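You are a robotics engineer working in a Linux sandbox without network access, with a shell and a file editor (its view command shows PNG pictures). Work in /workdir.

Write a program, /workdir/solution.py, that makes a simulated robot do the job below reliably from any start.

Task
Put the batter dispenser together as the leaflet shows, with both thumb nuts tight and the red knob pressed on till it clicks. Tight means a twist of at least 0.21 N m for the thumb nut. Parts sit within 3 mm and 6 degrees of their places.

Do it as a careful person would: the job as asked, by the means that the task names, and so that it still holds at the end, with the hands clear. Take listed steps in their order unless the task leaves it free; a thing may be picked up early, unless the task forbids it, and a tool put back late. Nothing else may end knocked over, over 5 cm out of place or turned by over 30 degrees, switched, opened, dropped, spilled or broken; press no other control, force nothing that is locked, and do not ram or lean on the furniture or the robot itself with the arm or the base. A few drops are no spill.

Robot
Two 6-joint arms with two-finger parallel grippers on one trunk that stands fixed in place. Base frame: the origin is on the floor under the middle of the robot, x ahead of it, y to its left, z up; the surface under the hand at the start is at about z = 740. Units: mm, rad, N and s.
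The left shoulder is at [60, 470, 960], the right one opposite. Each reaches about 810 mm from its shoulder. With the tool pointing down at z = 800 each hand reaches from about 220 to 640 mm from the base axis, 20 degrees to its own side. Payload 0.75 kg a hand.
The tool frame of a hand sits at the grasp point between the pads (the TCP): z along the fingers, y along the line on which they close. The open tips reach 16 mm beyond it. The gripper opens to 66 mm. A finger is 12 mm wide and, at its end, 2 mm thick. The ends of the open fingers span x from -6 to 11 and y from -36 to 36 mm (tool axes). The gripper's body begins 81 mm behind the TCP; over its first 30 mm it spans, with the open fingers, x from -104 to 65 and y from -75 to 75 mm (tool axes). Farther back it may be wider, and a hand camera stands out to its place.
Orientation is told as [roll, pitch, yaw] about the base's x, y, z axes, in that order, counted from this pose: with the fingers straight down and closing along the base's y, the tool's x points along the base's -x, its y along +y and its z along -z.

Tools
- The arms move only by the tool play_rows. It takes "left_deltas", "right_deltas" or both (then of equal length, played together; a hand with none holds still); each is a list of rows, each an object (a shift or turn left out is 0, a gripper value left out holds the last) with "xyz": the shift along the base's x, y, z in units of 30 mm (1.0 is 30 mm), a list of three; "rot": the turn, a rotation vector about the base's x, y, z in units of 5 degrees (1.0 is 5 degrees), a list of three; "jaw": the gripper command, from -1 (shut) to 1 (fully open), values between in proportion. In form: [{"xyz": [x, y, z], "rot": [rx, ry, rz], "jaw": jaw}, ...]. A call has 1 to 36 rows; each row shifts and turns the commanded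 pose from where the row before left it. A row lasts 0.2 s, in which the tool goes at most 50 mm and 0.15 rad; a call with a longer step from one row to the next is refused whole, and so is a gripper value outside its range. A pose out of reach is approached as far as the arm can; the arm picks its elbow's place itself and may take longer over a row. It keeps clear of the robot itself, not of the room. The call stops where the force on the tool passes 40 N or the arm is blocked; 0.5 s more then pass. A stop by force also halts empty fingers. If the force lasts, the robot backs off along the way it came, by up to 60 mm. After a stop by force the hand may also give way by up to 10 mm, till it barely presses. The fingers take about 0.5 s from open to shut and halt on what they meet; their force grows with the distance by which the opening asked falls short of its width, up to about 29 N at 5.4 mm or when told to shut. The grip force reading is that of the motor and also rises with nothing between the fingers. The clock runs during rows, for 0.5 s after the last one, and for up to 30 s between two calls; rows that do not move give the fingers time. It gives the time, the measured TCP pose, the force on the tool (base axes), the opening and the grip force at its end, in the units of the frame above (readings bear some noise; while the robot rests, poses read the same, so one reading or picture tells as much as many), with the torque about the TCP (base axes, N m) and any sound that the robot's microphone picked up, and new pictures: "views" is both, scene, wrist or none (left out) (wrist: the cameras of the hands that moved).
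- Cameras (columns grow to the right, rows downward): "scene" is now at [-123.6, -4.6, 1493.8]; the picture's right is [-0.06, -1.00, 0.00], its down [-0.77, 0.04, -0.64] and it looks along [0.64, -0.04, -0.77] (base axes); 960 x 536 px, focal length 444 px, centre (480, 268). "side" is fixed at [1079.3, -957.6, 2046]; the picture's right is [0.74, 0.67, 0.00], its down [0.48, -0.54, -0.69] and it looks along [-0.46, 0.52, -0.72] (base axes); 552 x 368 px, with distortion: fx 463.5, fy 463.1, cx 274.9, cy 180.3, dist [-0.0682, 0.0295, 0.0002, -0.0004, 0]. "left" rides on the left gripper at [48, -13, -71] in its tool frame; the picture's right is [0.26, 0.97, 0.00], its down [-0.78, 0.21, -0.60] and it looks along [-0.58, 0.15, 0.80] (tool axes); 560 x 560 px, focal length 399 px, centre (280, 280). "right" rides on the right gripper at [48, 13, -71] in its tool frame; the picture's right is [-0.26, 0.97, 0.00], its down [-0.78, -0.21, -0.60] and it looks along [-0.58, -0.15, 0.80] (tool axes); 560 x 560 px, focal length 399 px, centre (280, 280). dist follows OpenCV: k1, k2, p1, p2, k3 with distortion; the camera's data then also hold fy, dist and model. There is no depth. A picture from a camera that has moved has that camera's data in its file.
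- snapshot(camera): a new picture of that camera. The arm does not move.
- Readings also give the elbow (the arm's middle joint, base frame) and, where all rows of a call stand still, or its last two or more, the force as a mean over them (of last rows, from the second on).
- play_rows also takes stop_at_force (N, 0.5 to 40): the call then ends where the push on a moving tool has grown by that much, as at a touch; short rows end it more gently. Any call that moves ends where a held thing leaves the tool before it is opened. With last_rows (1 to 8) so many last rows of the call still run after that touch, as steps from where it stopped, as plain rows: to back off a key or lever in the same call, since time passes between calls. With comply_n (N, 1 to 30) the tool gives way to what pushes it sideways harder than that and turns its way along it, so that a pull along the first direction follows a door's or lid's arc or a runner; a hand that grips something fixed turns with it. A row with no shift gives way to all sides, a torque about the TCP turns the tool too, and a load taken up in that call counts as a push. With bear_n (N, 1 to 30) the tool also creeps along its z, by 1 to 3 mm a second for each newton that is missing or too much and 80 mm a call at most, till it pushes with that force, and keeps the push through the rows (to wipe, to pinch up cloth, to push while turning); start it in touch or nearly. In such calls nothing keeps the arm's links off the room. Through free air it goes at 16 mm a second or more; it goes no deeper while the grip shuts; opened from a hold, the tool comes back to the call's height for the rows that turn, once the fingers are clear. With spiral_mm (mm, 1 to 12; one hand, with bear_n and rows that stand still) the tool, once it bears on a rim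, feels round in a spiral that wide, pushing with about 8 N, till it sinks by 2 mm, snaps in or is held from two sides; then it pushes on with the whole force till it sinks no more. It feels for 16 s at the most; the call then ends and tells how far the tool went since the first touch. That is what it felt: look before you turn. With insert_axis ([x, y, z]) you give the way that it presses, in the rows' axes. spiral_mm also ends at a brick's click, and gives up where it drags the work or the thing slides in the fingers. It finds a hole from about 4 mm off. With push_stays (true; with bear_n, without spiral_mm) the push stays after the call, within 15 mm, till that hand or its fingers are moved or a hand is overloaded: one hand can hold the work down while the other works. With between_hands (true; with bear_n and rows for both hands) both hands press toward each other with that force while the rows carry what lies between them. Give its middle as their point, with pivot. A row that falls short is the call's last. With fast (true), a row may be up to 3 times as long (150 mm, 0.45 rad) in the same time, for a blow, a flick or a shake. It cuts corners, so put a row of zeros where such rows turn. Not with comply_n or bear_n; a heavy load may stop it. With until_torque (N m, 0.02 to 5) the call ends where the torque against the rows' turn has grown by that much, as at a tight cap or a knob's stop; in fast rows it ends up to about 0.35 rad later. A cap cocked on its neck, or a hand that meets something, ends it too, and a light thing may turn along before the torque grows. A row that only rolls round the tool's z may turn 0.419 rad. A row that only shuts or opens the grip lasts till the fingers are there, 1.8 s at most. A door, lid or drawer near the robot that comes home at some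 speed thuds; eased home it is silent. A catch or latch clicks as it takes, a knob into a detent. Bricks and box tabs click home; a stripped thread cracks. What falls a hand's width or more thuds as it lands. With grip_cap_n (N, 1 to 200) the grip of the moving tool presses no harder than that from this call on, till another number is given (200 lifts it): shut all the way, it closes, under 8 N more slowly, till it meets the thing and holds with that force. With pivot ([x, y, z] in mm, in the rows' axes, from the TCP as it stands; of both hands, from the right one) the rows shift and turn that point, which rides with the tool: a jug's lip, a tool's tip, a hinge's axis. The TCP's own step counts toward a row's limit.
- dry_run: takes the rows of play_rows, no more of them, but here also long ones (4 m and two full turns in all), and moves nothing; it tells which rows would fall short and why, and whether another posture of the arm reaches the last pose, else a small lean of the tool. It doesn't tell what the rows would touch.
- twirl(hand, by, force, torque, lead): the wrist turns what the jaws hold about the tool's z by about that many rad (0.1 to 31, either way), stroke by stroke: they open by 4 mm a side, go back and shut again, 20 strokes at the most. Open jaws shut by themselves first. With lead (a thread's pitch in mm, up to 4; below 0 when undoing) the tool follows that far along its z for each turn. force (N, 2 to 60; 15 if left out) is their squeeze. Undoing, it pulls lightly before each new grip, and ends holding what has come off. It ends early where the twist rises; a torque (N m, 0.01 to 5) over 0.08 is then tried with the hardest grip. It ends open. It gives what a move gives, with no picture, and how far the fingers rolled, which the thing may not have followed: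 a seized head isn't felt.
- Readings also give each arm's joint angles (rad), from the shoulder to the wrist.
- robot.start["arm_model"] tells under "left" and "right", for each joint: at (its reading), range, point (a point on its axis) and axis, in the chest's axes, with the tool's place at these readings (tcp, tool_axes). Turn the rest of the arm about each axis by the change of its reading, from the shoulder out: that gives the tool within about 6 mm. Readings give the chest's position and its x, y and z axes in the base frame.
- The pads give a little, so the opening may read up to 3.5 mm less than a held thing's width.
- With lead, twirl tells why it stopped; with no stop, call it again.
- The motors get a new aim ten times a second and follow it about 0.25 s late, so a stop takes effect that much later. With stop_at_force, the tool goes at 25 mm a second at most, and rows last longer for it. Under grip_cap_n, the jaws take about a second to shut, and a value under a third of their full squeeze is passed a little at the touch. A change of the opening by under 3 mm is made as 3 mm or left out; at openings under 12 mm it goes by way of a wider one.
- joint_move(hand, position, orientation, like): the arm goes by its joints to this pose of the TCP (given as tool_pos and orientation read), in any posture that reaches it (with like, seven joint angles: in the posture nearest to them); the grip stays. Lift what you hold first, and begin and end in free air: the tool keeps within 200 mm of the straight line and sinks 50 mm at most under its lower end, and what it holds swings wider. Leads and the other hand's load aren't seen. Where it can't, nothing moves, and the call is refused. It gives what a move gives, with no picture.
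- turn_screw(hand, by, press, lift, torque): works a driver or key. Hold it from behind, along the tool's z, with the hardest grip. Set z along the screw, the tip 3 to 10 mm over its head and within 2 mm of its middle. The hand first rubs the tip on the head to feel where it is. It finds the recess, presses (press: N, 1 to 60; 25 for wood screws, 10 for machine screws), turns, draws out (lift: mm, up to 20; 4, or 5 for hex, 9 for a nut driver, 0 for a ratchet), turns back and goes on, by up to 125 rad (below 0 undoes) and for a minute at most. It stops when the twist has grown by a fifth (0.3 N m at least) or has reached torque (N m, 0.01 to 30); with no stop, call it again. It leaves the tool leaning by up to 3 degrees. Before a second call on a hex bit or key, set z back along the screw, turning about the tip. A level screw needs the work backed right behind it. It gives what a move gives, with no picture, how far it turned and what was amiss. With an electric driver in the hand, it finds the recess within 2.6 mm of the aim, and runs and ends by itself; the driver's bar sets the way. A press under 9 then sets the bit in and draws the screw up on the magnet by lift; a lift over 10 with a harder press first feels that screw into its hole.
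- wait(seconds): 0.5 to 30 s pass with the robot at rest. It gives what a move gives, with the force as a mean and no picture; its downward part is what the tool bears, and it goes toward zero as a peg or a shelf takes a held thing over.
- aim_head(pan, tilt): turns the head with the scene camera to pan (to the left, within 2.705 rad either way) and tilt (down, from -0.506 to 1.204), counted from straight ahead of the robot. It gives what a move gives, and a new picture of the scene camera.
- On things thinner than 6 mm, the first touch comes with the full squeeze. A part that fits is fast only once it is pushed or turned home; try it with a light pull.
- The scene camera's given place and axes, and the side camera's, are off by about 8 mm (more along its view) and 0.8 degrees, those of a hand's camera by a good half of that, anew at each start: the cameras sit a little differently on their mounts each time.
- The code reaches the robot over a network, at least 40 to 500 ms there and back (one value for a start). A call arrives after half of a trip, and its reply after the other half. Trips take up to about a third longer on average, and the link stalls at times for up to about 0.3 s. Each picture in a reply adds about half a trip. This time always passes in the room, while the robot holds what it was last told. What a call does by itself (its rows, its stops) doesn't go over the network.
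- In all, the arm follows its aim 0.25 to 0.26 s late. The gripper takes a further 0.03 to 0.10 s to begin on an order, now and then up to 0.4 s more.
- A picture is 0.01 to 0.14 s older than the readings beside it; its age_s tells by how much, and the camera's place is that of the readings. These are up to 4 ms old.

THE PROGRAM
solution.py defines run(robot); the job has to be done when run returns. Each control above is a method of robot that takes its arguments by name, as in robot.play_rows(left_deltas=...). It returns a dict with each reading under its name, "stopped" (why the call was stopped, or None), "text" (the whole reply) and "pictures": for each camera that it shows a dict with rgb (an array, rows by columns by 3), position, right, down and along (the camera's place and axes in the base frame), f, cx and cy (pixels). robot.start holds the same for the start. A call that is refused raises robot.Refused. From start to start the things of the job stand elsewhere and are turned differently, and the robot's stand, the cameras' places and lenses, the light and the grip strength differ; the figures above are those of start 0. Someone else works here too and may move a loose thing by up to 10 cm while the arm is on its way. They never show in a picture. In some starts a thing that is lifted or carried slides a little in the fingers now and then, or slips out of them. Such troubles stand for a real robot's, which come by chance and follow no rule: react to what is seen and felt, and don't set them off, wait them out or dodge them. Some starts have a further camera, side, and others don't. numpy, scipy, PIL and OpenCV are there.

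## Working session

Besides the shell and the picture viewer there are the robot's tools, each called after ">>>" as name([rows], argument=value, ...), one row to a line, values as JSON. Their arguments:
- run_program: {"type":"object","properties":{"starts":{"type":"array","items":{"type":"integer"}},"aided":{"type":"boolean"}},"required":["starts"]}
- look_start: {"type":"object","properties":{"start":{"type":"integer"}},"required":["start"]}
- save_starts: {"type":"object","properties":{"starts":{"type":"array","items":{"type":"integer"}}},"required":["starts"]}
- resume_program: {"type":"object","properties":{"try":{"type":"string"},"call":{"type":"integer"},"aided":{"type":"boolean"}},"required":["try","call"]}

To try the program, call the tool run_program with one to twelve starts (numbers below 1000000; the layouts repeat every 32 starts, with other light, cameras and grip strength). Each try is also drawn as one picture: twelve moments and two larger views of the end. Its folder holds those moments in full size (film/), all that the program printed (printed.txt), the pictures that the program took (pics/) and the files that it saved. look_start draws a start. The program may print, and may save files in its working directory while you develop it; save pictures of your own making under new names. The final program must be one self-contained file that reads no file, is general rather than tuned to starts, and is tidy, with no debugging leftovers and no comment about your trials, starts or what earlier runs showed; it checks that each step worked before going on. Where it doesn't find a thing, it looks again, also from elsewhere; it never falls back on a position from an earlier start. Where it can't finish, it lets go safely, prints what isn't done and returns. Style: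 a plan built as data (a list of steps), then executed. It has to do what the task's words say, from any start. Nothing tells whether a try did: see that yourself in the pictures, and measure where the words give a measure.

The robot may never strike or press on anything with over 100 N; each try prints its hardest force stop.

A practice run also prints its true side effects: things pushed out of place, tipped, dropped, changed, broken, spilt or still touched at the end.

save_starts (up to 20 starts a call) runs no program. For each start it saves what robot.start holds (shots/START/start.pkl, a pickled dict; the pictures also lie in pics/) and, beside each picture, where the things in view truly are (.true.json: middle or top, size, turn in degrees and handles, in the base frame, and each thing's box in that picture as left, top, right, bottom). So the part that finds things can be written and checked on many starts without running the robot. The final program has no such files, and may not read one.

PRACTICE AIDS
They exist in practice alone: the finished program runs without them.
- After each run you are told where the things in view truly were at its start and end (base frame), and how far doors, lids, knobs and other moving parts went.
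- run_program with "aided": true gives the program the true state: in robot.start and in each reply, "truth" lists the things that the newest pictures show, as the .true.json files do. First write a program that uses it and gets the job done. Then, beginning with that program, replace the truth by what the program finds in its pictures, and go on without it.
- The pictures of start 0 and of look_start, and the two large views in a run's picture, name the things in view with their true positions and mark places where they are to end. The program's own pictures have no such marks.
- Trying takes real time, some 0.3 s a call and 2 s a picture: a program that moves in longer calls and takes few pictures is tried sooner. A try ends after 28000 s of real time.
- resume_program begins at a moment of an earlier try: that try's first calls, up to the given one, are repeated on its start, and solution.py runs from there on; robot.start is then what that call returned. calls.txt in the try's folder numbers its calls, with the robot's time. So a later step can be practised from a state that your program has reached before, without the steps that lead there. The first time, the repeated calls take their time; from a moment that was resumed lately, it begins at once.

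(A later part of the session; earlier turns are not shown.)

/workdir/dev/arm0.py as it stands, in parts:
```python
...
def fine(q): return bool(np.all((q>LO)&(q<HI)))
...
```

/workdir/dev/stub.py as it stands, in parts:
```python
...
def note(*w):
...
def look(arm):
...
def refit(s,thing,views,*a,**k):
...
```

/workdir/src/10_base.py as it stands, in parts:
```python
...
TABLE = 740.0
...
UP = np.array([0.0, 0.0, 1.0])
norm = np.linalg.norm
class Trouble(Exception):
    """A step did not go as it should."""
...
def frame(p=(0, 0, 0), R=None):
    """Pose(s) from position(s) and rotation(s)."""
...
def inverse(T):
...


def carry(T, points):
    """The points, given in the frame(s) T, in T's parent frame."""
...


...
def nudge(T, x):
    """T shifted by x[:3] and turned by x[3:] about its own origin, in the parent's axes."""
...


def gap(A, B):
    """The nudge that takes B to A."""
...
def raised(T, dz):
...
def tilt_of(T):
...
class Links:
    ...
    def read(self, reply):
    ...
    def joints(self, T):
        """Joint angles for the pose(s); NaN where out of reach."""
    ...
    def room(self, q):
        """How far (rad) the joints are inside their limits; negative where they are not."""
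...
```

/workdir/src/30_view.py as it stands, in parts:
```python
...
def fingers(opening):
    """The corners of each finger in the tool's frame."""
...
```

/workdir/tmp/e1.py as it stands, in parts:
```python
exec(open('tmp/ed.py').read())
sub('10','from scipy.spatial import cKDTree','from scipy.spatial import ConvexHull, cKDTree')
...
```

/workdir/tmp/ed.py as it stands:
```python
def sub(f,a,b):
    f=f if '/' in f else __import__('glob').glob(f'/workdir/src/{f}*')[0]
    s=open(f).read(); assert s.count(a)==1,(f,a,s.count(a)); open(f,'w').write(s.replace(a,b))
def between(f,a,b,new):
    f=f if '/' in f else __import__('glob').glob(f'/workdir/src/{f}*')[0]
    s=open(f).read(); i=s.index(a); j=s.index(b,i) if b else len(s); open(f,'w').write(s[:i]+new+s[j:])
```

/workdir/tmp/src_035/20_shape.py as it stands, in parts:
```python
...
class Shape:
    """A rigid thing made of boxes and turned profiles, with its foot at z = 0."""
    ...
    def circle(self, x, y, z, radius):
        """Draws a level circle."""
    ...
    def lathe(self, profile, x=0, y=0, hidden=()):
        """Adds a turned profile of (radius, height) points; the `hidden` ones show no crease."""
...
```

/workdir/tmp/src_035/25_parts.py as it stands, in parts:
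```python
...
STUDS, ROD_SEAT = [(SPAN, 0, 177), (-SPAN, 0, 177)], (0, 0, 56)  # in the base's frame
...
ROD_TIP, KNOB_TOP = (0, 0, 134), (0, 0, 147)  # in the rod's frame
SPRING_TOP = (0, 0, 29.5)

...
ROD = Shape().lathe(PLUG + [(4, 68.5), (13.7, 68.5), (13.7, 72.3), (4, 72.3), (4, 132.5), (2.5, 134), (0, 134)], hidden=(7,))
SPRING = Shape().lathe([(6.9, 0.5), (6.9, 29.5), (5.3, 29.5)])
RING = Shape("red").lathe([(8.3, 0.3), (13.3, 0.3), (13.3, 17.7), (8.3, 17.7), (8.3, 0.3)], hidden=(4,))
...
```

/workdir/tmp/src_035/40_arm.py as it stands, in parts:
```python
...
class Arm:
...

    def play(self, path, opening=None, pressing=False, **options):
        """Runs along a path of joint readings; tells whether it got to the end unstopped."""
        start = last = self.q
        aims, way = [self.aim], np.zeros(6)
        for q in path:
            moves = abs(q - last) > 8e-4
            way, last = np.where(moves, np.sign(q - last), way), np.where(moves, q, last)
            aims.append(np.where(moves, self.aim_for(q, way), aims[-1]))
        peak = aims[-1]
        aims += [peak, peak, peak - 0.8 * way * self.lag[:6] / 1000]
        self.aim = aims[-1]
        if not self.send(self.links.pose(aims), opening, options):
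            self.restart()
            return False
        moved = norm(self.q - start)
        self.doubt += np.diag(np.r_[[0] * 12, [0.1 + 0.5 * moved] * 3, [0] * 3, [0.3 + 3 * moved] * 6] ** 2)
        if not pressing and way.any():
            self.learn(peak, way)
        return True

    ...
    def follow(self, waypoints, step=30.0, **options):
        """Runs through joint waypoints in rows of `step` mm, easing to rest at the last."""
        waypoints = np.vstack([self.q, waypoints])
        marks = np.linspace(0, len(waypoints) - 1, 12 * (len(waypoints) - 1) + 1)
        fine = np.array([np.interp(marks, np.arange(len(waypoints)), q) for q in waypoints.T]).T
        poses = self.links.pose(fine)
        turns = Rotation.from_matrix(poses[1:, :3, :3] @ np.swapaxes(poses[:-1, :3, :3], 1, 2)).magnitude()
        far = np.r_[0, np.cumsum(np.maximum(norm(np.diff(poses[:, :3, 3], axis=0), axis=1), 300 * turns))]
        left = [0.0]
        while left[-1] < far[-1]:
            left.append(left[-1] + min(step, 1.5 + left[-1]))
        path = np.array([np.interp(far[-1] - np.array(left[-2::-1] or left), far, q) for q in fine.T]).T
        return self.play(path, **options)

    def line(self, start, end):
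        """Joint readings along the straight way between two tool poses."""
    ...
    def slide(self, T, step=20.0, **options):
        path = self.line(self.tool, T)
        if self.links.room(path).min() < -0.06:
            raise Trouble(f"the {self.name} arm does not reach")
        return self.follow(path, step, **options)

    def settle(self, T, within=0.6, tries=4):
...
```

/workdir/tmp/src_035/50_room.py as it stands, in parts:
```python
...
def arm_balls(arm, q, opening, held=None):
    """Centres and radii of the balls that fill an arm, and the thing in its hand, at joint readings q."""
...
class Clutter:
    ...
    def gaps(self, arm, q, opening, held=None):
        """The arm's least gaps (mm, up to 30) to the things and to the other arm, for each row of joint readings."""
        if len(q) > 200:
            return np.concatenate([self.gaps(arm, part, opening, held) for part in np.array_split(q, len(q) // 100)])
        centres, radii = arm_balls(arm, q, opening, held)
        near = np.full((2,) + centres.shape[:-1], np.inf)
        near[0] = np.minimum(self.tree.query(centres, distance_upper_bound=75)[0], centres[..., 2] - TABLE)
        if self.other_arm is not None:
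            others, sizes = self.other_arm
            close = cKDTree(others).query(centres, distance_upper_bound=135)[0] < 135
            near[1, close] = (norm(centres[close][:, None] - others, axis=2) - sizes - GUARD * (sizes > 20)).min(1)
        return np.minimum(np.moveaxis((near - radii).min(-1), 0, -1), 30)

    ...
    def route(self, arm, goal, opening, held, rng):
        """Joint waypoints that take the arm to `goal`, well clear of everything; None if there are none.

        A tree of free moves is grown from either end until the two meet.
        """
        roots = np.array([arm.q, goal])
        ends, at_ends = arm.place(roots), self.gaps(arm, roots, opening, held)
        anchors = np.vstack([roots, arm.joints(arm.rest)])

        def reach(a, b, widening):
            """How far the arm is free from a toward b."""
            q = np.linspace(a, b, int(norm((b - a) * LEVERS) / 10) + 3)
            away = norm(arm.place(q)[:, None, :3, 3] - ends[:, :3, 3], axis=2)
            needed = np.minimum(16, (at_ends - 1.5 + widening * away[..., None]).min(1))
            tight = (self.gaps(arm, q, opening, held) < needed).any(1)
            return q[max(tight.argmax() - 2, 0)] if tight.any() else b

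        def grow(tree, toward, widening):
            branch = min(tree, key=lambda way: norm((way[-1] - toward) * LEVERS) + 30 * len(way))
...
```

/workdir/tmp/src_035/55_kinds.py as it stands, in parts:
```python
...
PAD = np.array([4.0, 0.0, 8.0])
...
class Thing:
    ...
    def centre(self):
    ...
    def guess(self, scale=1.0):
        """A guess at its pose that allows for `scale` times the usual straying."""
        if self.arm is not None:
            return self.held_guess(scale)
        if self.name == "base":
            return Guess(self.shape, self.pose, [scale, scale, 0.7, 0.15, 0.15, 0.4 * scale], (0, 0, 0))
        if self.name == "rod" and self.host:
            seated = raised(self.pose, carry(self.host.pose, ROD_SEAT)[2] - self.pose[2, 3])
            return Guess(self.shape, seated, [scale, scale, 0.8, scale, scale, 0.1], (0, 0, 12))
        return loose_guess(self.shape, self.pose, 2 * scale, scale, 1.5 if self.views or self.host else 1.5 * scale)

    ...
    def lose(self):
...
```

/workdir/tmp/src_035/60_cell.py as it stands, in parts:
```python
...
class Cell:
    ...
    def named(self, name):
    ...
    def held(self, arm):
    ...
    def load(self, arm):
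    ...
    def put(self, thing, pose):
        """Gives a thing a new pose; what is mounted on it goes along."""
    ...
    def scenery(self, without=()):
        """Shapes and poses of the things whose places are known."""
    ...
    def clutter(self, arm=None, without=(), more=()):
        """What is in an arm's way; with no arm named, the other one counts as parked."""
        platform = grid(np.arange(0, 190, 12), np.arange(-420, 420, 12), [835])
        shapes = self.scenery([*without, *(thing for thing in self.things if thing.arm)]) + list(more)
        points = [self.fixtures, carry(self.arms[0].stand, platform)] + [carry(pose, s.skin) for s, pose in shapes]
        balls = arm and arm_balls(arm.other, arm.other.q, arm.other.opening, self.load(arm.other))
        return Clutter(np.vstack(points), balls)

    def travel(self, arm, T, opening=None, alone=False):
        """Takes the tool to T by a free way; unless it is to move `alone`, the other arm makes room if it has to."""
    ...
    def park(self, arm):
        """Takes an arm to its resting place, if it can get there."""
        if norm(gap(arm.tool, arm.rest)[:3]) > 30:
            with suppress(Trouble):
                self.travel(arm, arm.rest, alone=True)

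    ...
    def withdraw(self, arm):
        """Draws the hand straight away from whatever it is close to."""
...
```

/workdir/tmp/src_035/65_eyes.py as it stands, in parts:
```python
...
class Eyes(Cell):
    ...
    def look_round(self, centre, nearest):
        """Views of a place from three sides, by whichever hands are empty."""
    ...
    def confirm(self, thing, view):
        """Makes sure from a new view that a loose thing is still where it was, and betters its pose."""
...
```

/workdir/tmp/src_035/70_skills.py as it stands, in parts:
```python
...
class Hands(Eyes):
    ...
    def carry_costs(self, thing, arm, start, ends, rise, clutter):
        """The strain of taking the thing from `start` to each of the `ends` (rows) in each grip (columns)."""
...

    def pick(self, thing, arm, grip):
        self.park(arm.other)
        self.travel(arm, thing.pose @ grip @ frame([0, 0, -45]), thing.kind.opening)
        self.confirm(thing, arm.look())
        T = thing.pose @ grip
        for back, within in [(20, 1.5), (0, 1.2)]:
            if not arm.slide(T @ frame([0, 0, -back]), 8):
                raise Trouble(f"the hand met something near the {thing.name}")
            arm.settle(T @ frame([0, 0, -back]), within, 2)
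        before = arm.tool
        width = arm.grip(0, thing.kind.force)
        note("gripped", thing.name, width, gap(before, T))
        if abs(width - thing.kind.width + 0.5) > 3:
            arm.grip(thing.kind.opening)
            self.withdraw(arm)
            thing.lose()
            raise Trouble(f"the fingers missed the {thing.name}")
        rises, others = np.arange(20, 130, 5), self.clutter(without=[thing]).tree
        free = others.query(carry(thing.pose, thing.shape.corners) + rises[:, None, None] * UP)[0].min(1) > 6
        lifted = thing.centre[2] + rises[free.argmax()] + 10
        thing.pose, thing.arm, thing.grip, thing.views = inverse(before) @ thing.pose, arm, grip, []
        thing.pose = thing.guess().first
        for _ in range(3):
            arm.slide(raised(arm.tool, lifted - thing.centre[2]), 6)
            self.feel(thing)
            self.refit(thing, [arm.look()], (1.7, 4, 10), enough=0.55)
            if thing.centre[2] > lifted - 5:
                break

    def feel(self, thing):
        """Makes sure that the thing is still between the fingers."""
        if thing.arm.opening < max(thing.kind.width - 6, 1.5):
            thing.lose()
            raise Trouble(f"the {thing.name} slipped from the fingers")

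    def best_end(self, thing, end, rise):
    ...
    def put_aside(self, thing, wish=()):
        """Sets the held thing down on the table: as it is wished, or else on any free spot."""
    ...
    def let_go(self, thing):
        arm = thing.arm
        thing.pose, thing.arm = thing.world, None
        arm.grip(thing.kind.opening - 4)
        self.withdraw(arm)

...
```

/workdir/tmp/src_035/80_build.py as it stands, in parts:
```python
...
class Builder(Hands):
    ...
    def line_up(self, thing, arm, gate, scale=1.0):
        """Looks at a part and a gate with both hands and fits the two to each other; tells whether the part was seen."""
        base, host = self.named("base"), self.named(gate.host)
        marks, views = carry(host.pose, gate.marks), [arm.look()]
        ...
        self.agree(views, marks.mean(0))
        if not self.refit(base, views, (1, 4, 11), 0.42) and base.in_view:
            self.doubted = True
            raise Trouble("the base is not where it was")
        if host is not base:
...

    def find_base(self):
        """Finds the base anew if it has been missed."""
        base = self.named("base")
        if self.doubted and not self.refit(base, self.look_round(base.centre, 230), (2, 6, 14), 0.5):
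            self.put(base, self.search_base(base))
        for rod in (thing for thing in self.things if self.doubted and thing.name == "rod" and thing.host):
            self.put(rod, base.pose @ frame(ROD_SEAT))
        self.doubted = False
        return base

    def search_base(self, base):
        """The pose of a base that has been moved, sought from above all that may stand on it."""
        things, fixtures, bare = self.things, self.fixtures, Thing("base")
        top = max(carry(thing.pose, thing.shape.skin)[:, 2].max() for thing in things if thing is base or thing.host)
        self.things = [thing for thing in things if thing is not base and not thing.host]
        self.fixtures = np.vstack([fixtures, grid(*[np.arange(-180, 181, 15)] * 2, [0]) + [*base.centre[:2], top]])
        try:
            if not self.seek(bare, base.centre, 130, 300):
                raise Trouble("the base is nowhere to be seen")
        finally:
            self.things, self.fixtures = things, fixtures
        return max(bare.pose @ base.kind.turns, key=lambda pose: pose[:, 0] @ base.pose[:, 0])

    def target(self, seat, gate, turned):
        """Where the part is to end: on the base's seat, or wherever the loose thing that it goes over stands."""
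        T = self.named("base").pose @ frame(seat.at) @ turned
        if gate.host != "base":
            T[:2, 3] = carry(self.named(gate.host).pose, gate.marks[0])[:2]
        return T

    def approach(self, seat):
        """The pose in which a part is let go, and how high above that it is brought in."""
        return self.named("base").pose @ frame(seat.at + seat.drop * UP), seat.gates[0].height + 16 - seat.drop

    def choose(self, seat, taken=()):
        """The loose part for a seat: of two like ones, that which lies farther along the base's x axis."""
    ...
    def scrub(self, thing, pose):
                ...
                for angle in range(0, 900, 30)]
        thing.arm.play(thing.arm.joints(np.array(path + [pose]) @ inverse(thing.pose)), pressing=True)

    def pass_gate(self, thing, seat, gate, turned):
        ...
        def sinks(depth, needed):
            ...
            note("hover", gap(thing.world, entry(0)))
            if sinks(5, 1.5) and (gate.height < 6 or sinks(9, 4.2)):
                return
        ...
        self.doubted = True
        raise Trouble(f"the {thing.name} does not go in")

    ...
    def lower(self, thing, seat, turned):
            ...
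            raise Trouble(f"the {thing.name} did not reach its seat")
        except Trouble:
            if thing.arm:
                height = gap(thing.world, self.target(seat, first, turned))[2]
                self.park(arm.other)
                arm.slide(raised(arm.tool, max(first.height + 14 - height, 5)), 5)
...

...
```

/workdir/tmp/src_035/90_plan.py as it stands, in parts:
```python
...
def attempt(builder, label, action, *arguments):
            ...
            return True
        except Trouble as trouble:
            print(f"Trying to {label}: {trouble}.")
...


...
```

```bash
cd /workdir; grep -n "" runs/035_start110/notes.txt | sed -n '178,250p' | grep -v "agree\|refit base" | cut -c1-130; python3 tmp/cl.py 035_start110 296 322 | grep play | cut -c1-180
```

```text
179:[267] refit post 3.4 [-0.64  0.13 -0.12 -0.21 -0.37  0.26] 0.79 717
180:[267]   lined [-0.09  0.22  0.01  0.   -0.   -0.07] [ 0.01  0.08  0.15  0.01 -0.01  0.21]
181:[267] sits post True [ 0.16 -0.14 -0.42 -0.2  -0.39  0.57]
182:[267] DONE stand the second post in its socket
183:[267] carry funnel left 0.53 [-35.09  41.5  104.  ] 0.0
184:[270] refit funnel 2.0 [ 0.09 -0.16 -0.23 -0.04 -0.02 -0.05] 0.77 141
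185:[274] gripped funnel 3.8 [ 1.05  0.15 -0.52  0.1  -0.03  0.04]
186:[276] refit funnel 1.7 [ 0.46 -1.05  0.71  0.26 -0.22 -1.81] 0.69 47
190:[281] refit funnel 1.0 [ 0.13 -1.56 -0.21  0.46 -0.08 -2.08] 0.7 265
191:[281]   lined [-0.04 -0.09 -0.06 -0.01 -0.02 -0.04] [-0.05 -1.42 -0.    0.56  0.05 -2.13]
192:[286] hover [-0.28 -0.1   2.02 -0.06  0.06  0.07]
193:[287] peck [-1.06  0.66 -6.45  0.02  0.15  0.06] [-0.9  1.3 -5. ]
194:[288] peck [ -2.16   1.72 -10.5    0.18   0.31   0.06] [-7.9  7.  -5.6]
199:[294] refit funnel 1.7 [-0.98 -1.76 -0.55  0.04 -0.29 -2.21] 0.67 369
200:[294]   lined [ 0.21 -0.17 -0.02 -0.    0.   -0.01] [ 0.23 -1.11  0.17  0.14  0.04 -2.16]
201:[294] sits funnel True [ 0.35 -1.07  0.81 -0.41 -0.25  0.14]
206:[300] refit funnel 3.4 [-0.59 -0.64 -1.25 -0.35 -0.2   0.26] 0.71 605
207:[300]   lined [ 0.29  0.04  0.18 -0.02 -0.   -0.15] [ 0.21  0.22  0.33  0.04 -0.02 -0.01]
208:[300] sits funnel True [-0.71 -0.12 -0.09 -0.26 -0.19  0.68]
209:[300] DONE hang the funnel on the studs
210:[300] carry rod right 5.25 [  1.78  -3.08 130.21] 50.0
211:[303] refit rod 2.0 [ 0.34 -0.59 -0.58  0.07 -0.1   0.03] 0.78 88
212:[307] gripped rod 7.0 [ 0.23 -0.22  0.78 -0.05 -0.05 -0.04]
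213:[309] refit rod 1.7 [ 0.47  0.1   0.46 -0.19 -0.05  0.22] 0.74 56
218:[316] refit rod 1.0 [-1.27 -0.98  0.34  0.49  0.56 -0.57] 0.59 427
219:[316]   lined [-0.29  0.17  0.   -0.03 -0.05  0.04] [-0.3  -0.5   0.24  0.2  -0.08 -0.21]
220:[318] hover [-0.02  0.04  6.84  0.03 -0.23 -0.06]
221:[319] peck [ 1.85 -0.71 -3.94  0.13 -0.17 -0.13] [ 6.9  8.1 -0.7]
222:[320] peck [ 1.27 -0.38 -8.95  0.1  -0.08  0.04] [11.9 15.1  2.8]
226:[327] refit rod 1.7 [ 0.12 -0.34 -1.49 -0.17  1.05  0.26] 0.67 201
227:[327]   lined [-0.33  0.05 -0.02 -0.03 -0.06  0.05] [ 0.7  -0.29  0.05 -0.22  0.15  0.29]
228:[327] sits rod True [-1.53  2.47 11.51  0.88  0.7  -0.37]
229:[331] TROUBLE the rod did not reach its seat
234:[337] refit rod 1.0 [ 3.2   0.32  2.13 -0.41  0.12  0.52] 0.64 432
235:[337]   lined [-0.04 -0.19  0.03 -0.01 -0.02  0.02] [ 0.07  0.41  0.46 -0.19  0.47  0.26]
240:[344] refit rod 1.0 [-0.19 -0.04  0.27 -0.01  0.19  0.02] 0.62 439
241:[344]   lined [-0.15  0.09 -0.03 -0.01 -0.03  0.01] [-0.11 -0.07  0.11 -0.12  0.14  0.15]
242:[346] hover [ 0.07 -0.76  3.26 -0.11  0.08 -0.26]
243:[347] peck [-1.21  0.23 -7.45 -0.07  0.32 -0.01] [12.7 18.7  2.2]
244:[348] peck [-0.7  -0.56 -5.24  0.1   0.08 -0.17] [-4.4 -5.6 -4. ]
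248:[357] refit rod 1.7 [ 0.54 -0.28 -0.8  -0.12  0.16  0.17] 0.69 205
249:[357]   lined [-0.02 -0.03  0.03  0.01 -0.   -0.01] [ 0.03 -0.29 -0.01 -0.12 -0.07  0.15]
250:[357] sits rod True [ 0.48  0.09  2.69  0.17 -0.09 -0.07]
296 play l 9 [-0.7  0.9 50.6] [-0.3 -0.3  0.4] [] -> [459.6  91.5 944.5] [  3.    2.1 -99.5] 20.8 [10.8 -9.9  0.3] None 
298 play r 11 [-45.9  30.7 -30.6] [-15.1   1.4  14.5] [66] -> [ 444.3  -48.1 1020.2] [ -1.5 -31.4  88.4] 65.9 [0.7 0.6 2. ] None 
301 play l 23 [-164.8  326.3   73.3] [-14.   -6.   88.6] [] -> [ 294.3  416.8 1036.3] [  2.2 -11.6 -10.1] 20.8 [ 2.3 -1.7  4.6] None 
302 play r 14 [  59.9 -150.7 -114.1] [15.5  7.  29.2] [22] -> [ 502.  -200.5  905.2] [  1.2 -47.5 116.6] 22.0 [ 1.5 -0.1 -0.6] None 
304 play r 8 [ -9.4  15.9 -17.9] [0.8 0.2 0.3] [] -> [ 492.8 -183.1  888.7] [  0.1 -48.2 117.8] 22.0 [ 2.4  1.1 -0.2] None 
305 play r 5 [ 0.2 -1.7 -0.5] [-0.1  0.2 -0.1] [] -> [ 492.4 -184.7  888.2] [  0.7 -48.1 117.4] 22.0 [ 0.9  0.6 -0.5] None 
306 play r 8 [ -7.6  13.9 -12.6] [ 0.1 -0.1  0.1] [] -> [ 485.1 -172.4  875.7] [  0.6 -48.2 117.3] 22.0 [-4.3 -1.1 -0.3] None 
307 play r 3 [0. 0. 0.] [0. 0. 0.] [0] -> [ 485.2 -172.3  875.7] [  0.6 -48.2 117.4] 7.0 [-1.8 -0.6  0. ] None 
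308 play r 10 [ 0.4  0.4 33.9] [ 0.3 -0.5 -0. ] [] -> [ 485.9 -171.5  905.1] [  0.3 -48.3 117.8] 7.0 [-5.5 -1.4 -3.1] None 
310 play r 20 [ -7.7 222.  203.6] [  6.6 -11.4 -61.8] [] -> [ 482.9   54.8 1098.6] [  1.1 -51.8  54.1] 7.0 [-0.2 -0.4 -3.2] None 
311 play r 9 [ 22.2  33.5 -49.6] [ 0.2  0.  -0.2] [] -> [ 504.5   87.1 1047. ] [  1.3 -51.9  53.6] 7.0 [12.2 15.   3.3] None 
313 play l 20 [ 203.5 -303.5  -89.4] [-30.6 -22.2 -59.1] [66] -> [498.2 114.6 935.6] [ -2.4 -43.  -70.5] 66.0 [ 6.  -2.3  0.6] None 
315 play l 12 [22.5 35.1 14. ] [  1.7   1.3 -29.4] [66] -> [520.8 149.6 947.3] [ -4.2 -41.5 -98.9] 66.0 [ 5.9 -2.  -0.4] None 
317 play r 6 [-1.9 -1.6  0. ] [ 0.9 -0.1  0.4] [] -> [ 501.9   86.9 1043.1] [  2.1 -52.5  53. ] 7.0 [13.6 17.6  2.1] None 
318 play r 5 [ 0.5 -0.4 -2.8] [ 0.  -0.1  0.1] [] -> [ 502.1   85.7 1045.4] [  1.8 -52.8  53.5] 7.0 [ 0.2 -0.8 -3.4] None 
319 play r 11 [ 0.   0.5 -9.2] [-0.   0.1  0.1] [] -> [ 503.    85.8 1034.8] [  2.  -52.9  53.5] 7.0 [ 6.9  8.1 -0.7] None 
320 play r 7 [-0.2  0.6 -5.2] [-0.1  0.1  0. ] [] -> [ 502.8   86.4 1029.8] [  2.  -52.8  53.6] 7.0 [11.9 15.1  2.8] None 
321 play r 36 [   0.3    3.6 -101.5] [-0.9  0.5  0.3] [] -> [501.5  86.4 946.5] [  1.7 -53.3  54.2] 7.0 [0.7 0.8 3.5] None 
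322 play r 7 [ 2.1 -0.8  0.6] [ 0.6 -0.5 -0.2] [] -> [502.9  87.7 944.9] [  2.  -54.1  53.8] 7.0 [1.4 2.5 3.6] None 
```

```bash
cd /workdir; grep -n "" runs/035_start55/notes.txt | sed -n '/carry funnel/,/hover/p' | grep -v "agree\|refit base" | cut -c1-170 | head -20; n=$(grep "gripped funnel" runs/035_start55/notes.txt | head -1 | sed 's/\[\([0-9]*\)\].*/\1/'); python3 tmp/cl.py 035_start55 $n $((n+8)) | cut -c1-220; python3 - <<E
import pickle,numpy as np
L=pickle.load(open('/workdir/runs/035_start55/log.pkl','rb'))
for i in range($n+1,$n+7):
    r=L[i]
    if r.get('stopped'):
        print(i,r['text'][:420].replace('\n',' | ')); print(np.round([np.r_[np.array(w['xyz'])*30,np.array(w['rot'])*5] for w in r['kw']['right_deltas'][:4]],1)); print(r['time']-L[i-1]['time'],r['right_joint angles'])
E
```

```text
142:[180] carry funnel right 3.14 [ 14.77  52.19 104.7 ] 40.0
143:[186] refit funnel 2.0 [ 0.65  0.26 -0.58 -0.18 -0.14  0.07] 0.81 105
144:[190] gripped funnel 4.2 [ 0.64  0.38  1.54  0.18 -0.08 -0.21]
145:[192] refit funnel 1.7 [-0.53  0.7   0.14  0.88 -2.14 -3.26] 0.63 28
146:[194] refit funnel 1.7 [ 0.13  0.8   0.67  1.22  0.01 -2.45] 0.6 30
147:[196] refit funnel 1.7 [-0.29  0.7   0.19  1.31 -0.05 -2.68] 0.62 31
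148:[197] STOPPED right False stopped in row 4 (right hand): the force on the tool passed its limit at 40 N (the readings are from after the stop); the commanded pose is 
149:[197] TROUBLE the right arm was stopped on its way
150:[198] STOPPED right False stopped in row 4 (right hand): the force on the tool passed its limit at 40 N (the readings are from after the stop); the commanded pose is 
151:[198] TROUBLE the right arm was stopped on its way
152:[202] refit funnel 1.7 [-0.48  0.57 -0.17  2.02 -5.98 -3.18] 0.63 26
153:[213]    maybe funnel 0.74 0.82 657 [ 308.8  -255.79  800.6     2.55    0.1 ]
154:[213] found funnel 0.82 [ 308.8  -255.79  800.6     2.55    0.1 ]
155:[213] sought funnel [ 306.87 -255.58  800.03] 3 True
156:[213] carry funnel right 0.53 [ 20.55  50.31 104.  ] 0.0
157:[215] refit funnel 2.0 [ 0.37 -0.65 -0.41 -0.   -0.02  0.01] 0.82 143
158:[218] gripped funnel 2.5 [ 0.14 -0.09  0.53  0.27 -0.1  -0.07]
159:[220] refit funnel 1.7 [-1.59  0.98 -0.06 -0.69  0.65 -6.15] 0.74 49
164:[228] refit funnel 1.0 [-0.65  1.36 -0.07 -0.88  0.15 -4.48] 0.56 470
165:[228]   lined [ 0.24  0.13  0.14 -0.02  0.01 -0.11] [ 0.41  0.96 -0.07 -1.03  0.24 -4.2 ]
190 play r 3 [0. 0. 0.] [0. 0. 0.] [0] -> [458.6  93.4 853.2] [  3.1 -39.3  69.3] 4.2 [-6.9 -7.8  0.7] None 
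191 play r 10 [ 0.2 -0.5 34.7] [ 0.3 -0.1 -0.3] [] -> [457.5  91.6 868.4] [  3.9 -38.1  68.4] 4.0 [13.1 15.5 -5.8] None 
192 snap r 0 [0. 0. 0.] [0. 0. 0.] [] -> [457.5  91.6 868.4] [  3.9 -38.1  68.4] 4.0 [13.1 15.5 -5.8] None 
193 play r 7 [-1.3 -1.5  2.7] [-0.6  0.8 -0.3] [] -> [455.5  90.2 873.8] [  4.8 -37.2  67.5] 4.0 [ 5.4  4.5 -5.1] None 
194 snap r 0 [0. 0. 0.] [0. 0. 0.] [] -> [455.5  90.2 873.8] [  4.8 -37.2  67.5] 4.0 [ 5.4  4.5 -5.1] None 
195 play r 6 [-1.4 -1.   3.5] [-0.3  0.7 -0.2] [] -> [454.9  89.5 877.3] [  5.3 -36.7  66.8] 4.0 [10.5 12.7 -3.2] None 
196 snap r 0 [0. 0. 0.] [0. 0. 0.] [] -> [454.9  89.5 877.3] [  5.3 -36.7  66.8] 4.0 [10.5 12.7 -3.2] None 
197 play r 17 [ -72.3 -233.1  132.2] [ 0.5  1.1 19.7] [] -> [452.7  56.3 867.7] [  7.1 -32.8  68.2] 3.8 [-12.  -13.7  -1.9] stopped in row 4 (right hand): the force on the tool passed its limit  
198 play r 9 [ -7.9 -28.6  60.8] [0.  0.  0.1] [] -> [444.6  34.6 872.7] [  8.4 -28.9  67.4] 3.6 [-8.7 -9.8 -2.3] stopped in row 4 (right hand): the force on the tool passed its limit  
```

```bash
cd /workdir; python3 - <<E
import pickle,numpy as np
L=pickle.load(open('/workdir/runs/035_start55/log.pkl','rb'))
for i in range(186,204):
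    r=L[i]
    print(i,r['control'],[ (t['centre'],t['tilt'],t['yaw'],t['foot_top_z']) for t in r.get('truth',[]) if 'funnel' in t['name']][:1] if r['control']=='snapshot' else '',np.round(r['right_joint angles'],3),r['right_wrist_torque'],round(r['time'],1))
for i in (197,198): print(L[i]['stopped']); print(np.round([np.r_[np.array(w['xyz'])*30,np.array(w['rot'])*5] for w in L[i]['kw']['right_deltas'][:4]],1))
E
python3 tmp/see.py 035_start55 186 192 196 202
```

```text
186 snapshot [([505.0, 85.0, 800.0], 0, -90.0, [748.0, 853.0])] [ 0.862  0.794  0.     1.058  0.44   0.696 -0.632] [0.18, -0.15, -0.12] 507.6
187 play_rows  [ 0.873  0.899  0.     0.939  0.414  0.705 -0.599] [-0.21, 0.11, 0.05] 510.9
188 play_rows  [ 0.878  0.967  0.     0.85   0.398  0.724 -0.576] [0.21, -0.13, -0.12] 513.0
189 play_rows  [ 0.881  0.97   0.     0.845  0.398  0.721 -0.572] [-0.07, 0.14, 0.0] 514.7
190 play_rows  [ 0.881  0.97   0.     0.843  0.394  0.723 -0.565] [0.28, -0.08, -0.11] 516.2
191 play_rows  [ 0.881  0.955  0.     0.815  0.368  0.784 -0.52 ] [-0.07, 0.39, 0.09] 519.3
192 snapshot [([505.0, 84.0, 818.0], 2, -90.0, [763.0, 872.0])] [ 0.881  0.955  0.     0.815  0.368  0.784 -0.52 ] [-0.07, 0.39, 0.09] 519.3
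193 play_rows  [ 0.881  0.949  0.     0.801  0.36   0.817 -0.496] [-0.09, 0.16, 0.03] 521.9
194 snapshot [([502.0, 81.0, 822.0], 1, -90.0, [768.0, 876.0])] [ 0.881  0.949  0.     0.801  0.36   0.817 -0.496] [-0.09, 0.16, 0.03] 521.9
195 play_rows  [ 0.881  0.946  0.     0.792  0.353  0.838 -0.478] [-0.12, 0.32, 0.09] 524.2
196 snapshot [([501.0, 80.0, 825.0], 1, -90.0, [771.0, 879.0])] [ 0.881  0.946  0.     0.792  0.353  0.838 -0.478] [-0.12, 0.32, 0.09] 524.2
197 play_rows  [ 0.838  0.885  0.     0.918  0.403  0.874 -0.578] [-0.08, 0.34, 0.12] 531.1
198 play_rows  [ 0.824  0.829  0.     0.988  0.386  0.932 -0.562] [-0.15, 0.33, 0.14] 536.8
199 play_rows  [ 0.801  0.693  0.     1.049  0.375  1.018 -0.552] [0.22, -0.02, -0.11] 551.1
200 play_rows  [ 0.473 -0.253  0.     1.51  -0.073  1.073 -0.489] [0.04, 0.39, 0.02] 556.2
201 play_rows  [ 0.929 -0.04   0.     2.45  -0.97   0.798  2.051] [0.24, -0.06, 0.11] 561.1
202 snapshot [([309.0, -359.0, 830.0], 7, -178.0, [765.0, 894.0])] [ 0.929 -0.04   0.     2.45  -0.97   0.798  2.051] [0.24, -0.06, 0.11] 561.1
203 play_rows  [ 0.85  -0.005  0.     2.454 -0.899  0.668  1.967] [-0.05, -0.05, -0.18] 564.0
stopped in row 4 (right hand): the force on the tool passed its limit at 40 N (the readings are from after the stop); the commanded pose is now the measured one
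[[  1.   -6.8   4.3  -0.3   0.4   0. ]
 [  2.  -23.5  17.8  -0.8   0.1   1.8]
 [ -0.4 -24.1  17.   -0.6   0.1   1.9]
 [ -2.8 -24.4  16.2  -0.4   0.1   2. ]]
stopped in row 4 (right hand): the force on the tool passed its limit at 40 N (the readings are from after the stop); the commanded pose is now the measured one
[[ -1.1  -9.8  26.3   0.3  -0.3  -0. ]
 [ -2.9 -10.3  21.   -0.    0.    0. ]
 [ -1.8  -5.4  10.3  -0.    0.    0. ]
 [ -1.   -2.7   5.1   0.    0.    0. ]]
```

View /workdir/tmp/m.png

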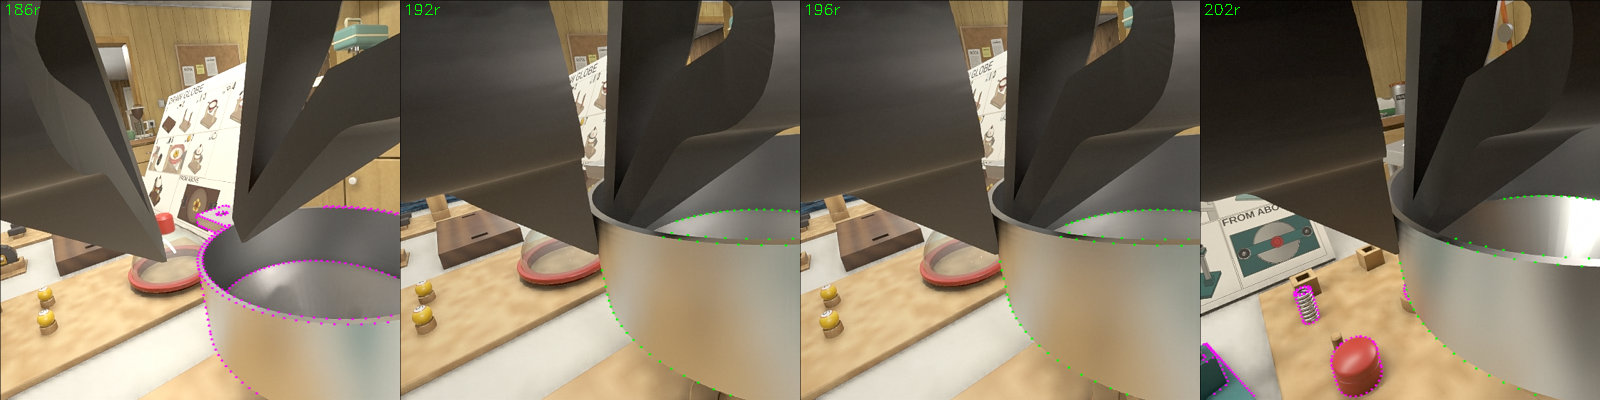

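```bash
cd /workdir; cat > tmp/e2.py <<'E'
exec(open('tmp/ed.py').read())
sub('25','SPRING = Shape().lathe([(6.9, 0.5), (6.9, 29.5), (5.3, 29.5)])','SPRING = Shape().lathe([(6.9, 0.5), (6.9, 29.5), (5.3, 29.5)], hidden=(0,)).circle(0, 0, 1.7, 6.9)')
# arm: reach check, ease-in, slower when stretched
sub('40','''        """Runs through joint waypoints in rows of `step` mm, easing to rest at the last."""
        waypoints = np.vstack([self.q, waypoints])
''','''        """Runs through joint waypoints in rows of `step` mm, shorter at the ends and where the arm is stretched."""
        waypoints = np.vstack([self.q, self.reachable(waypoints)])
''')
sub('40','''        far = np.r_[0, np.cumsum(np.maximum(norm(np.diff(poses[:, :3, 3], axis=0), axis=1), 300 * turns))]
''','''        folds = abs(np.diff(fine[:, 2])) / np.minimum(fine[1:, 2], 1.3) ** 2
        far = np.r_[0, np.cumsum(np.max([norm(np.diff(poses[:, :3, 3], axis=0), axis=1), 300 * turns, 330 * folds], 0))]
''')
sub('40','min(step, 1.5 + left[-1]))','min(step, 1.5 + left[-1], 8 + (far[-1] - left[-1]) / 2))')
sub('40','''        path = self.line(self.tool, T)
        if self.links.room(path).min() < -0.06:
            raise Trouble(f"the {self.name} arm does not reach")
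        return self.follow(path, step, **options)
''','''        return self.follow(self.line(self.tool, T), step, **options)
''')
sub('40','''    def play(self, path''','''    def reachable(self, path):
        if self.links.room(np.array(path)).min() < -0.06:
            raise Trouble(f"the {self.name} arm does not reach")
        return path

    def play(self, path''')
sub('80','thing.arm.play(thing.arm.joints(np.array(path + [pose]) @ inverse(thing.pose)), pressing=True)','arm = thing.arm\n        arm.play(arm.reachable(arm.joints(np.array(path + [pose]) @ inverse(thing.pose))), pressing=True)')
sub('50','centres, radii = arm_balls(arm, q, opening, held)\n        near','centres, radii = arm_balls(arm, np.nan_to_num(q), opening, held)\n        near')
sub('50','''        anchors = np.vstack([roots, arm.joints(arm.rest)])
''','''        anchors = np.vstack([roots, arm.joints(arm.rest)])
        if at_ends[1, 1] < 5:
            return None
''')
# ghosts
sub('60','''        shapes = self.scenery([*without, *(thing for thing in self.things if thing.arm)]) + list(more)
''','''        shapes = self.scenery([*without, *(thing for thing in self.things if thing.arm)]) + list(more)
        shapes += [(thing.shape, frame([*thing.last_seen[:2], TABLE + 8]))
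                   for thing in self.things if thing.pose is None and thing.last_seen is not None]
''')
sub('60','''"""What is in an arm's way; with no arm named, the other one counts as parked."""''','''"""What is in an arm's way; with no arm named, the other one counts as parked.

        A lost thing is taken to stand under the place where it was last seen.
        """''')
# lift, feel
sub('70','''        for _ in range(3):
            arm.slide(raised(arm.tool, lifted - thing.centre[2]), 6)
            self.feel(thing)
            self.refit(thing, [arm.look()], (1.7, 4, 10), enough=0.55)
''','''        for _ in range(3):
            before = raised(before, lifted - thing.centre[2])
            arm.slide(before, 6)
            self.feel(thing)
            self.refit(thing, [arm.look()], enough=0.55)
''')
sub('70','''        if thing.arm.opening < max(thing.kind.width - 6, 1.5):
            thing.lose()
            raise Trouble(f"the {thing.name} slipped from the fingers")
''','''        if thing.arm.opening < 1.5:
            thing.lose()
            raise Trouble(f"the {thing.name} slipped from the fingers")
        held_at = carry(inverse(thing.pose), PAD)[2]
        if thing.name == "post" and thing.arm.opening < 8 and held_at < STUD_FOOT:
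            thing.pose = thing.pose @ frame([0, 0, held_at - STUD_FOOT - 12])
            self.refit(thing, [thing.arm.look()], (4, 10))
''')
sub('70','"""Makes sure that the thing is still between the fingers."""','"""Makes sure that the thing is still between the fingers; a post may have slid till they hold its stud."""')
sub('70','self.refit(thing, [arm.look()], (1.7, 4, 10), enough=0.55)\n        T = end','self.refit(thing, [arm.look()], enough=0.55)\n        T = end')
sub('25','SPRING_TOP = (0, 0, 29.5)','SPRING_TOP, STUD_FOOT = (0, 0, 29.5), 137  # in the frames of the spring and of a post')
# gates
sub('80','sinks(9, 4.2)','sinks(11, 6)')
sub('80','''        self.doubted = True
        raise Trouble(f"the {thing.name} does not go in")''','''        raise Trouble(f"the {thing.name} does not go in")''')
sub('80','''        except Trouble:
            if thing.arm:
''','''        except Trouble:
            self.doubted = True
            if thing.arm:
''')
sub('80','''base.in_view:
            self.doubted = True
''','''base.in_view:
            self.doubted = True
''')
between('80','    def find_base(self):','    def search_base','''    def find_base(self):
        """Finds the base anew if it has been missed, and sees that the rod stands upright while no bar holds it."""
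        base, rod = self.named("base"), self.named("rod")
        if self.doubted and not self.refit(base, self.look_round(base.centre, 230), (2, 6, 14), 0.5):
            self.put(base, self.search_base(base))
        if self.doubted and rod.host:
            self.put(rod, base.pose @ frame(ROD_SEAT))
            if any(thing.name == "bar" for thing in self.things):
                self.refit(rod, self.look_round(carry(rod.pose, ROD_TIP) - 40 * UP, 170), (2, 6, 14, 22), enough=1)
            if tilt_of(rod.pose) > 6:
                self.straighten(rod, base.pose @ frame(ROD_SEAT))
        self.doubted = False
        return base

    def straighten(self, rod, upright):
        """Takes a rod that leans in the funnel by its top, and swings it upright."""
        clutter = self.clutter(without=[thing for thing in self.things if rod in (thing, thing.host)])
        costs = np.array([self.carry_costs(rod, arm, rod.pose, upright[None], 5, clutter)[0] for arm in self.arms])
        arm, grip = self.arms[costs.min(1).argmin()], rod.kind.grips[costs.min(0).argmin()]
        note("straighten", arm.name, costs.min(), tilt_of(rod.pose))
        if costs.min() == np.inf:
            raise Trouble("the rod leans where no hand can take it")
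        if self.held(arm):
            self.put_aside(self.held(arm))
        self.park(arm.other)
        self.travel(arm, rod.pose @ grip @ frame([0, 0, -45]), rod.kind.opening)
        self.refit(rod, [arm.look()], (1, 3))
        self.close_on(rod, arm, grip)
        swing = [nudge(rod.pose, share * gap(raised(upright, 1), rod.pose)) for share in np.linspace(0.2, 1, 5)]
        arm.follow(arm.joints(np.array(swing) @ grip), 4, pressing=True)
        arm.grip(rod.kind.opening)
        self.put(rod, upright)
        self.withdraw(arm)

''')
sub('70','''    def pick(self, thing, arm, grip):
        self.park(arm.other)
        self.travel(arm, thing.pose @ grip @ frame([0, 0, -45]), thing.kind.opening)
        self.confirm(thing, arm.look())
        T = thing.pose @ grip
''','''    def close_on(self, thing, arm, grip):
        """Brings the open fingers round a thing and shuts them; gives the tool's pose from before they shut."""
        T = thing.pose @ grip
''')
sub('70','''            self.withdraw(arm)
            thing.lose()
            raise Trouble(f"the fingers missed the {thing.name}")
''','''            self.withdraw(arm)
            if not thing.host:
                thing.lose()
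            raise Trouble(f"the fingers missed the {thing.name}")
        return before

    def pick(self, thing, arm, grip):
        self.park(arm.other)
        self.travel(arm, thing.pose @ grip @ frame([0, 0, -45]), thing.kind.opening)
        self.confirm(thing, arm.look())
        T = self.close_on(thing, arm, grip)
''')
sub('70','thing.views = inverse(before) @ thing.pose','thing.views = inverse(T) @ thing.pose')
sub('70','''            before = raised(before, lifted - thing.centre[2])
            arm.slide(before, 6)''','''            T = raised(T, lifted - thing.centre[2])
            arm.slide(T, 6)''')
sub('55','[scale, scale, 0.8, scale, scale, 0.1], (0, 0, 12))','[min(scale, 2)] * 2 + [0.8, scale, scale, 0.1], (0, 0, 12))')
sub('90','except Trouble as trouble:','except (Trouble, ValueError) as trouble:')
sub('80','with suppress(Trouble):\n                if self.held','with suppress(Trouble, ValueError):\n                if self.held')
E
python3 tmp/e2.py; cat dev/stub.py | head -70; grep -n "" runs/035_start59/notes.txt | sed -n '/\[47[0-9]\]/,/\[52[0-9]\]/p' | cut -c1-140 | head -70
```

```text
"""planner test: perfect arms, no pictures. python3 dev/stub.py [-v] starts"""
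exec(open('/workdir/dev/o.py').read()); sys.path.insert(0,'/workdir/tmp'); from tab import truth
N={'dispenser base':'base','batter funnel':'funnel','bridge bar':'bar','drip catcher':'cup','square post':'post','valve rod':'rod','coil spring':'spring','portion ring':'ring','thumb nut':'nut','lift knob':'knob'}
V='-v' in sys.argv; OUT=[]
def note(*w):
    if V and w[0] not in('hover','peck','sits','turn','pressing','gripped','  lined'): print(*[np.round(x,1) if isinstance(x,(float,np.floating,np.ndarray)) else x for x in w])
    if w[0]=='carry' and w[3]>5: OUT.append(f'{w[1]}:{w[2][0]}{w[3]:.0f}')
    if w[0]=='relay': OUT.append(f'RELAY {w[1]} {w[2]:.0f} t{w[4][4]:.0f}')
    if w[0]=='TROUBLE': OUT.append(f'!!{w[1]}')
    if w[0]=='stroke' and w[2]<7: OUT.append(f'stroke{w[2]}')
    if w[0]=='press' and w[2]>3: OUT.append(f'press{w[2]:.0f}')
def who():
    import traceback
    return label[-12:]+':'+'>'.join(f.name for f in traceback.extract_stack()[-7:-3])
def setq(arm,q):
    arm.bench.reply[arm.links.key]=np.insert(q*arm.links.signs,2,0); arm.aim=q
def play(arm,path,opening=None,pressing=False,**o):
    path=np.array(path); r=arm.bench.reply; r['stopped']=None
    if opening is not None and not C.held(arm): r[arm.name+'_gripper_width']=opening
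    fn=sys._getframe(2).f_code.co_name; fn=sys._getframe(3).f_code.co_name if fn=='slide' else fn
    if 'until_torque' in o:
        r['stopped']='torque'; setq(arm,path[1]); return False
    if sys._getframe(1).f_code.co_name=='press': arm.bench.sounds.append('snap'); return True
    if not pressing:
        tgt=[t for t in C.things if t.pose is not None and t.arm is None and norm(t.centre-arm.tool[:3,3])<t.shape.radius+30] if fn in('twist','press') else []
        cl=C.clutter(arm,without=tgt).clearance(arm,path,arm.opening,C.load(arm) if fn=='travel' else None).min()
        if cl<(2 if fn=='travel' else -0.5): OUT.append(f'close({who()},{cl:.0f})')
    if arm.links.room(path).min()<-0.05: OUT.append(f'limit({who()},{arm.links.room(path).min():.2f},{arm.links.room(path).argmin()}/{len(path)})')
    setq(arm,path[-1]); return True
def grip(arm,opening,force=200):
    if opening==0: opening=min((t for t in C.things if t.pose is not None),key=lambda t:cKDTree(carry(t.world,t.shape.skin)).query(carry(arm.tool,PAD))[0]+30*(t.name=='base')).kind.width
    arm.bench.reply[arm.name+'_gripper_width']=opening; return opening
def look(arm):
    v=copy(arm.first_view); v.joints={a:a.q for a in C.arms}; v.openings={a:a.opening for a in C.arms}; v.locate(); return v
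Arm.play,Arm.grip,Arm.look=play,grip,look; Arm.settle=lambda s,T,*a:None
polish=lambda *a,**k:None
def refit(s,thing,views,*a,**k):
    if thing.host and thing.name=='nut' and sys._getframe(1).f_code.co_name=='line_up' and sys._getframe(3).f_code.co_name=='tighten': thing.pose[2,3]=740+NUT_TIGHT
    if sys._getframe(1).f_code.co_name=='line_up' and not thing.host and thing.name not in('base','rod'):
        l=sys._getframe(1).f_locals
        for m in l['marks']:
            ey=[unit(v.eye-m) for v in views if v.sees((m+8*unit(v.eye-m))[None],C.screens(thing))[0]]
            ang=max([np.degrees(np.arccos(min(1,abs(a@b)))) for a in ey for b in ey]+[0])
            if ang<25 and l['scale']==1 and (len(l['marks'])==1 or not ey): OUT.append(f'views({thing.name},{len(ey)},{ang:.0f})')
    return True
Builder.refit=refit; Builder.confirm=Builder.agree=Builder.inspect=lambda *a:None
R0=dec(load('031_start0')[0])
def world(s):
    global C
    C=c=Builder(Dummy(R0)); T=truth(s); rod=[t for t in T if t['name']=='valve rod'][0]['centre']; d=np.array([rod[0]-435,rod[1]+270,0.])
    lf=([t['centre'][1]-d[1] for t in T if 'leaflet' in t['name'] and 'batter' in t['name']]+[-25])[0]
    c.fixtures=fixture_points(lf-214); c.backdrop=[(LEAFLET,frame([0,lf,0])@LEAFLET_POSE)]
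    for a in c.arms: a.stand=frame(-d); setq(a,a.joints(a.rest)); a.first_view.locate()
    T+=[dict(name=n,centre=np.array(p)+d,yaw=0,tilt=0) for k,n,p in[(5,'lift knob',(267,-169,757)),(26,'lift knob',(267,-324,754)),(31,'portion ring',(253,-68,750))] if k==s]
    for t in T:
        if t['name'] in N:
            th=Thing(N[t['name']]); p=np.array(t['centre'])-d; R=spin(t['yaw'])
            if th.name=='bar': R=min((R@turn([k*t['tilt'],0,0]) for k in(1,-1)),key=lambda R:-R[:2,2]@(p[:2]-[310,-25]))
            elif t['tilt']>60: R=R@turn([t['tilt'],0,0])
            elif t['tilt']:
                ring=p+16*spin(ROUND)[:,:,0]; w=-((ground(ring)-740)[:,None]*(ring-p)).sum(0)+[1e-3,0,0]; R=turn(t['tilt']*unit(np.cross(UP,w)))@R
            th.pose=frame(p,R)@frame(-th.shape.middle); c.things.append(th)
    return c
if __name__=='__main__':
  _print=print
  for s in [int(a) for a in sys.argv[1:] if a!='-v']:
    OUT.clear(); t0=time.time(); c=world(s)
    if len(c.things)<12: print(s,'missing',sorted(t.name for t in c.things)); continue
    for label,action,*args in PLAN[1:]:
        try: action(c,*args)
348:[470] hover [-0.09  0.34  2.81  0.12 -0.21 -0.07]
349:[471] peck [ 0.2  -1.52  2.63 -0.5  -0.63  0.07] [ 0.5 -2.2  3.2]
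350:[472] scrub [ 0.31 -1.02  3.77 -0.29 -0.33 -0.11] [-6.   6.8  1. ]
351:[475]    agree left [1.3  0.44 3.35] 0.4 34
352:[475]    agree right [1.46 0.8  1.  ] 0.59 69
353:[475] refit base 1.0 [ 0.16  0.13 -0.06 -0.01 -0.    0.06] 0.47 102
354:[475] refit nut 1.0 [-0.15 -0.22 -0.12  0.15 -0.1  -0.16] 0.43 299
355:[475]   lined [-0.02  0.08  0.04 -0.01 -0.02  0.01] [ 0.04 -0.29 -0.07  0.19 -0.03 -0.2 ]
356:[479] hover [-0.12  0.24  2.82 -0.11 -0.06  0.14]
357:[480] peck [ 0.58 -1.29  3.52 -0.59 -0.44 -0.02] [-6.7  7.6  2.2]
358:[481] scrub [ 0.18  0.11 -1.18 -0.    0.01 -0.26] [-10.5  11.6  -2.7]
359:[484]    agree left [0.5  0.08 3.83] 0.5 25
360:[484]    agree right [ 1.08 -0.4   1.57] 0.61 68
361:[484] refit base 1.0 [ 0.05 -0.07 -0.02  0.   -0.01  0.02] 0.48 102
362:[484] refit nut 1.0 [-0.72 -0.34  0.12 -0.19 -2.45  0.2 ] 0.41 303
363:[484]   lined [-0.31  0.17 -0.36 -0.02 -0.01  0.03] [-0.1  -0.38  0.15 -0.2  -0.17  0.22]
364:[489] hover [ 0.52 -0.76  4.65 -0.3  -0.22  0.06]
365:[490] peck [ 1.6  -3.06  4.06 -0.84 -0.98 -0.47] [ 2.1 -3.   4.6]
366:[491] scrub [ 2.86 -1.14  4.72 -0.53 -0.79 -0.1 ] [-1.4  2.6  2.9]
367:[494]    agree left [1.64 0.04 3.9 ] 0.43 31
368:[494]    agree right [2.29 0.08 1.62] 0.59 68
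369:[494] refit base 1.0 [ 0.01 -0.09 -0.08  0.01 -0.01  0.04] 0.46 99
370:[494] refit nut 1.0 [ 1.27 -0.57  0.6  -0.08 -0.06  0.11] 0.43 308
371:[494]   lined [ 0.04 -0.08 -0.05  0.   -0.01  0.04] [ 0.06 -0.76 -0.04 -0.1  -0.04  0.12]
372:[496] hover [-0.1  -0.23  3.04 -0.22  0.1  -0.  ]
373:[497] peck [ 1.58 -1.74  2.62 -0.58 -0.76 -0.36] [ 5.2 -3.8  3.9]
374:[498] scrub [ 0.64 -0.38  3.03 -0.31 -0.48 -0.03] [ 3.3 -4.2  4. ]
375:[501]    agree left [1.93 0.34 4.18] 0.37 29
376:[501]    agree right [1.06 0.24 1.56] 0.49 70
377:[501] refit base 1.0 [ 0.04 -0.03  0.02  0.01 -0.   -0.  ] 0.39 101
378:[503] TROUBLE the base is not where it was
379:[511] refit base 2.0 [ 1.8  -1.    1.08 -0.03  0.01  0.27] 0.65 593
380:[515] STOPPED right False stopped in row 5 (right hand): the force on the tool passed its limit at 40 N (the readings are from after the
381:[518]    agree left [ 1.95 -1.17  1.76] 0.53 33
382:[518]    agree right [ 0.45 -0.09  0.93] 0.62 76
383:[518] refit base 1.0 [ 0.01  0.06  0.06 -0.    0.01 -0.05] 0.63 109
384:[518] refit nut 1.0 [-0.62 -0.57  0.69 -0.04  0.14  0.03] 0.63 283
385:[518]   lined [-0.1   0.21  0.24 -0.01 -0.01 -0.06] [ 0.13 -0.25 -0.18 -0.05 -0.12  0.07]
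386:[523] hover [ 0.    1.07  0.36  0.22  0.07 -0.09]
```

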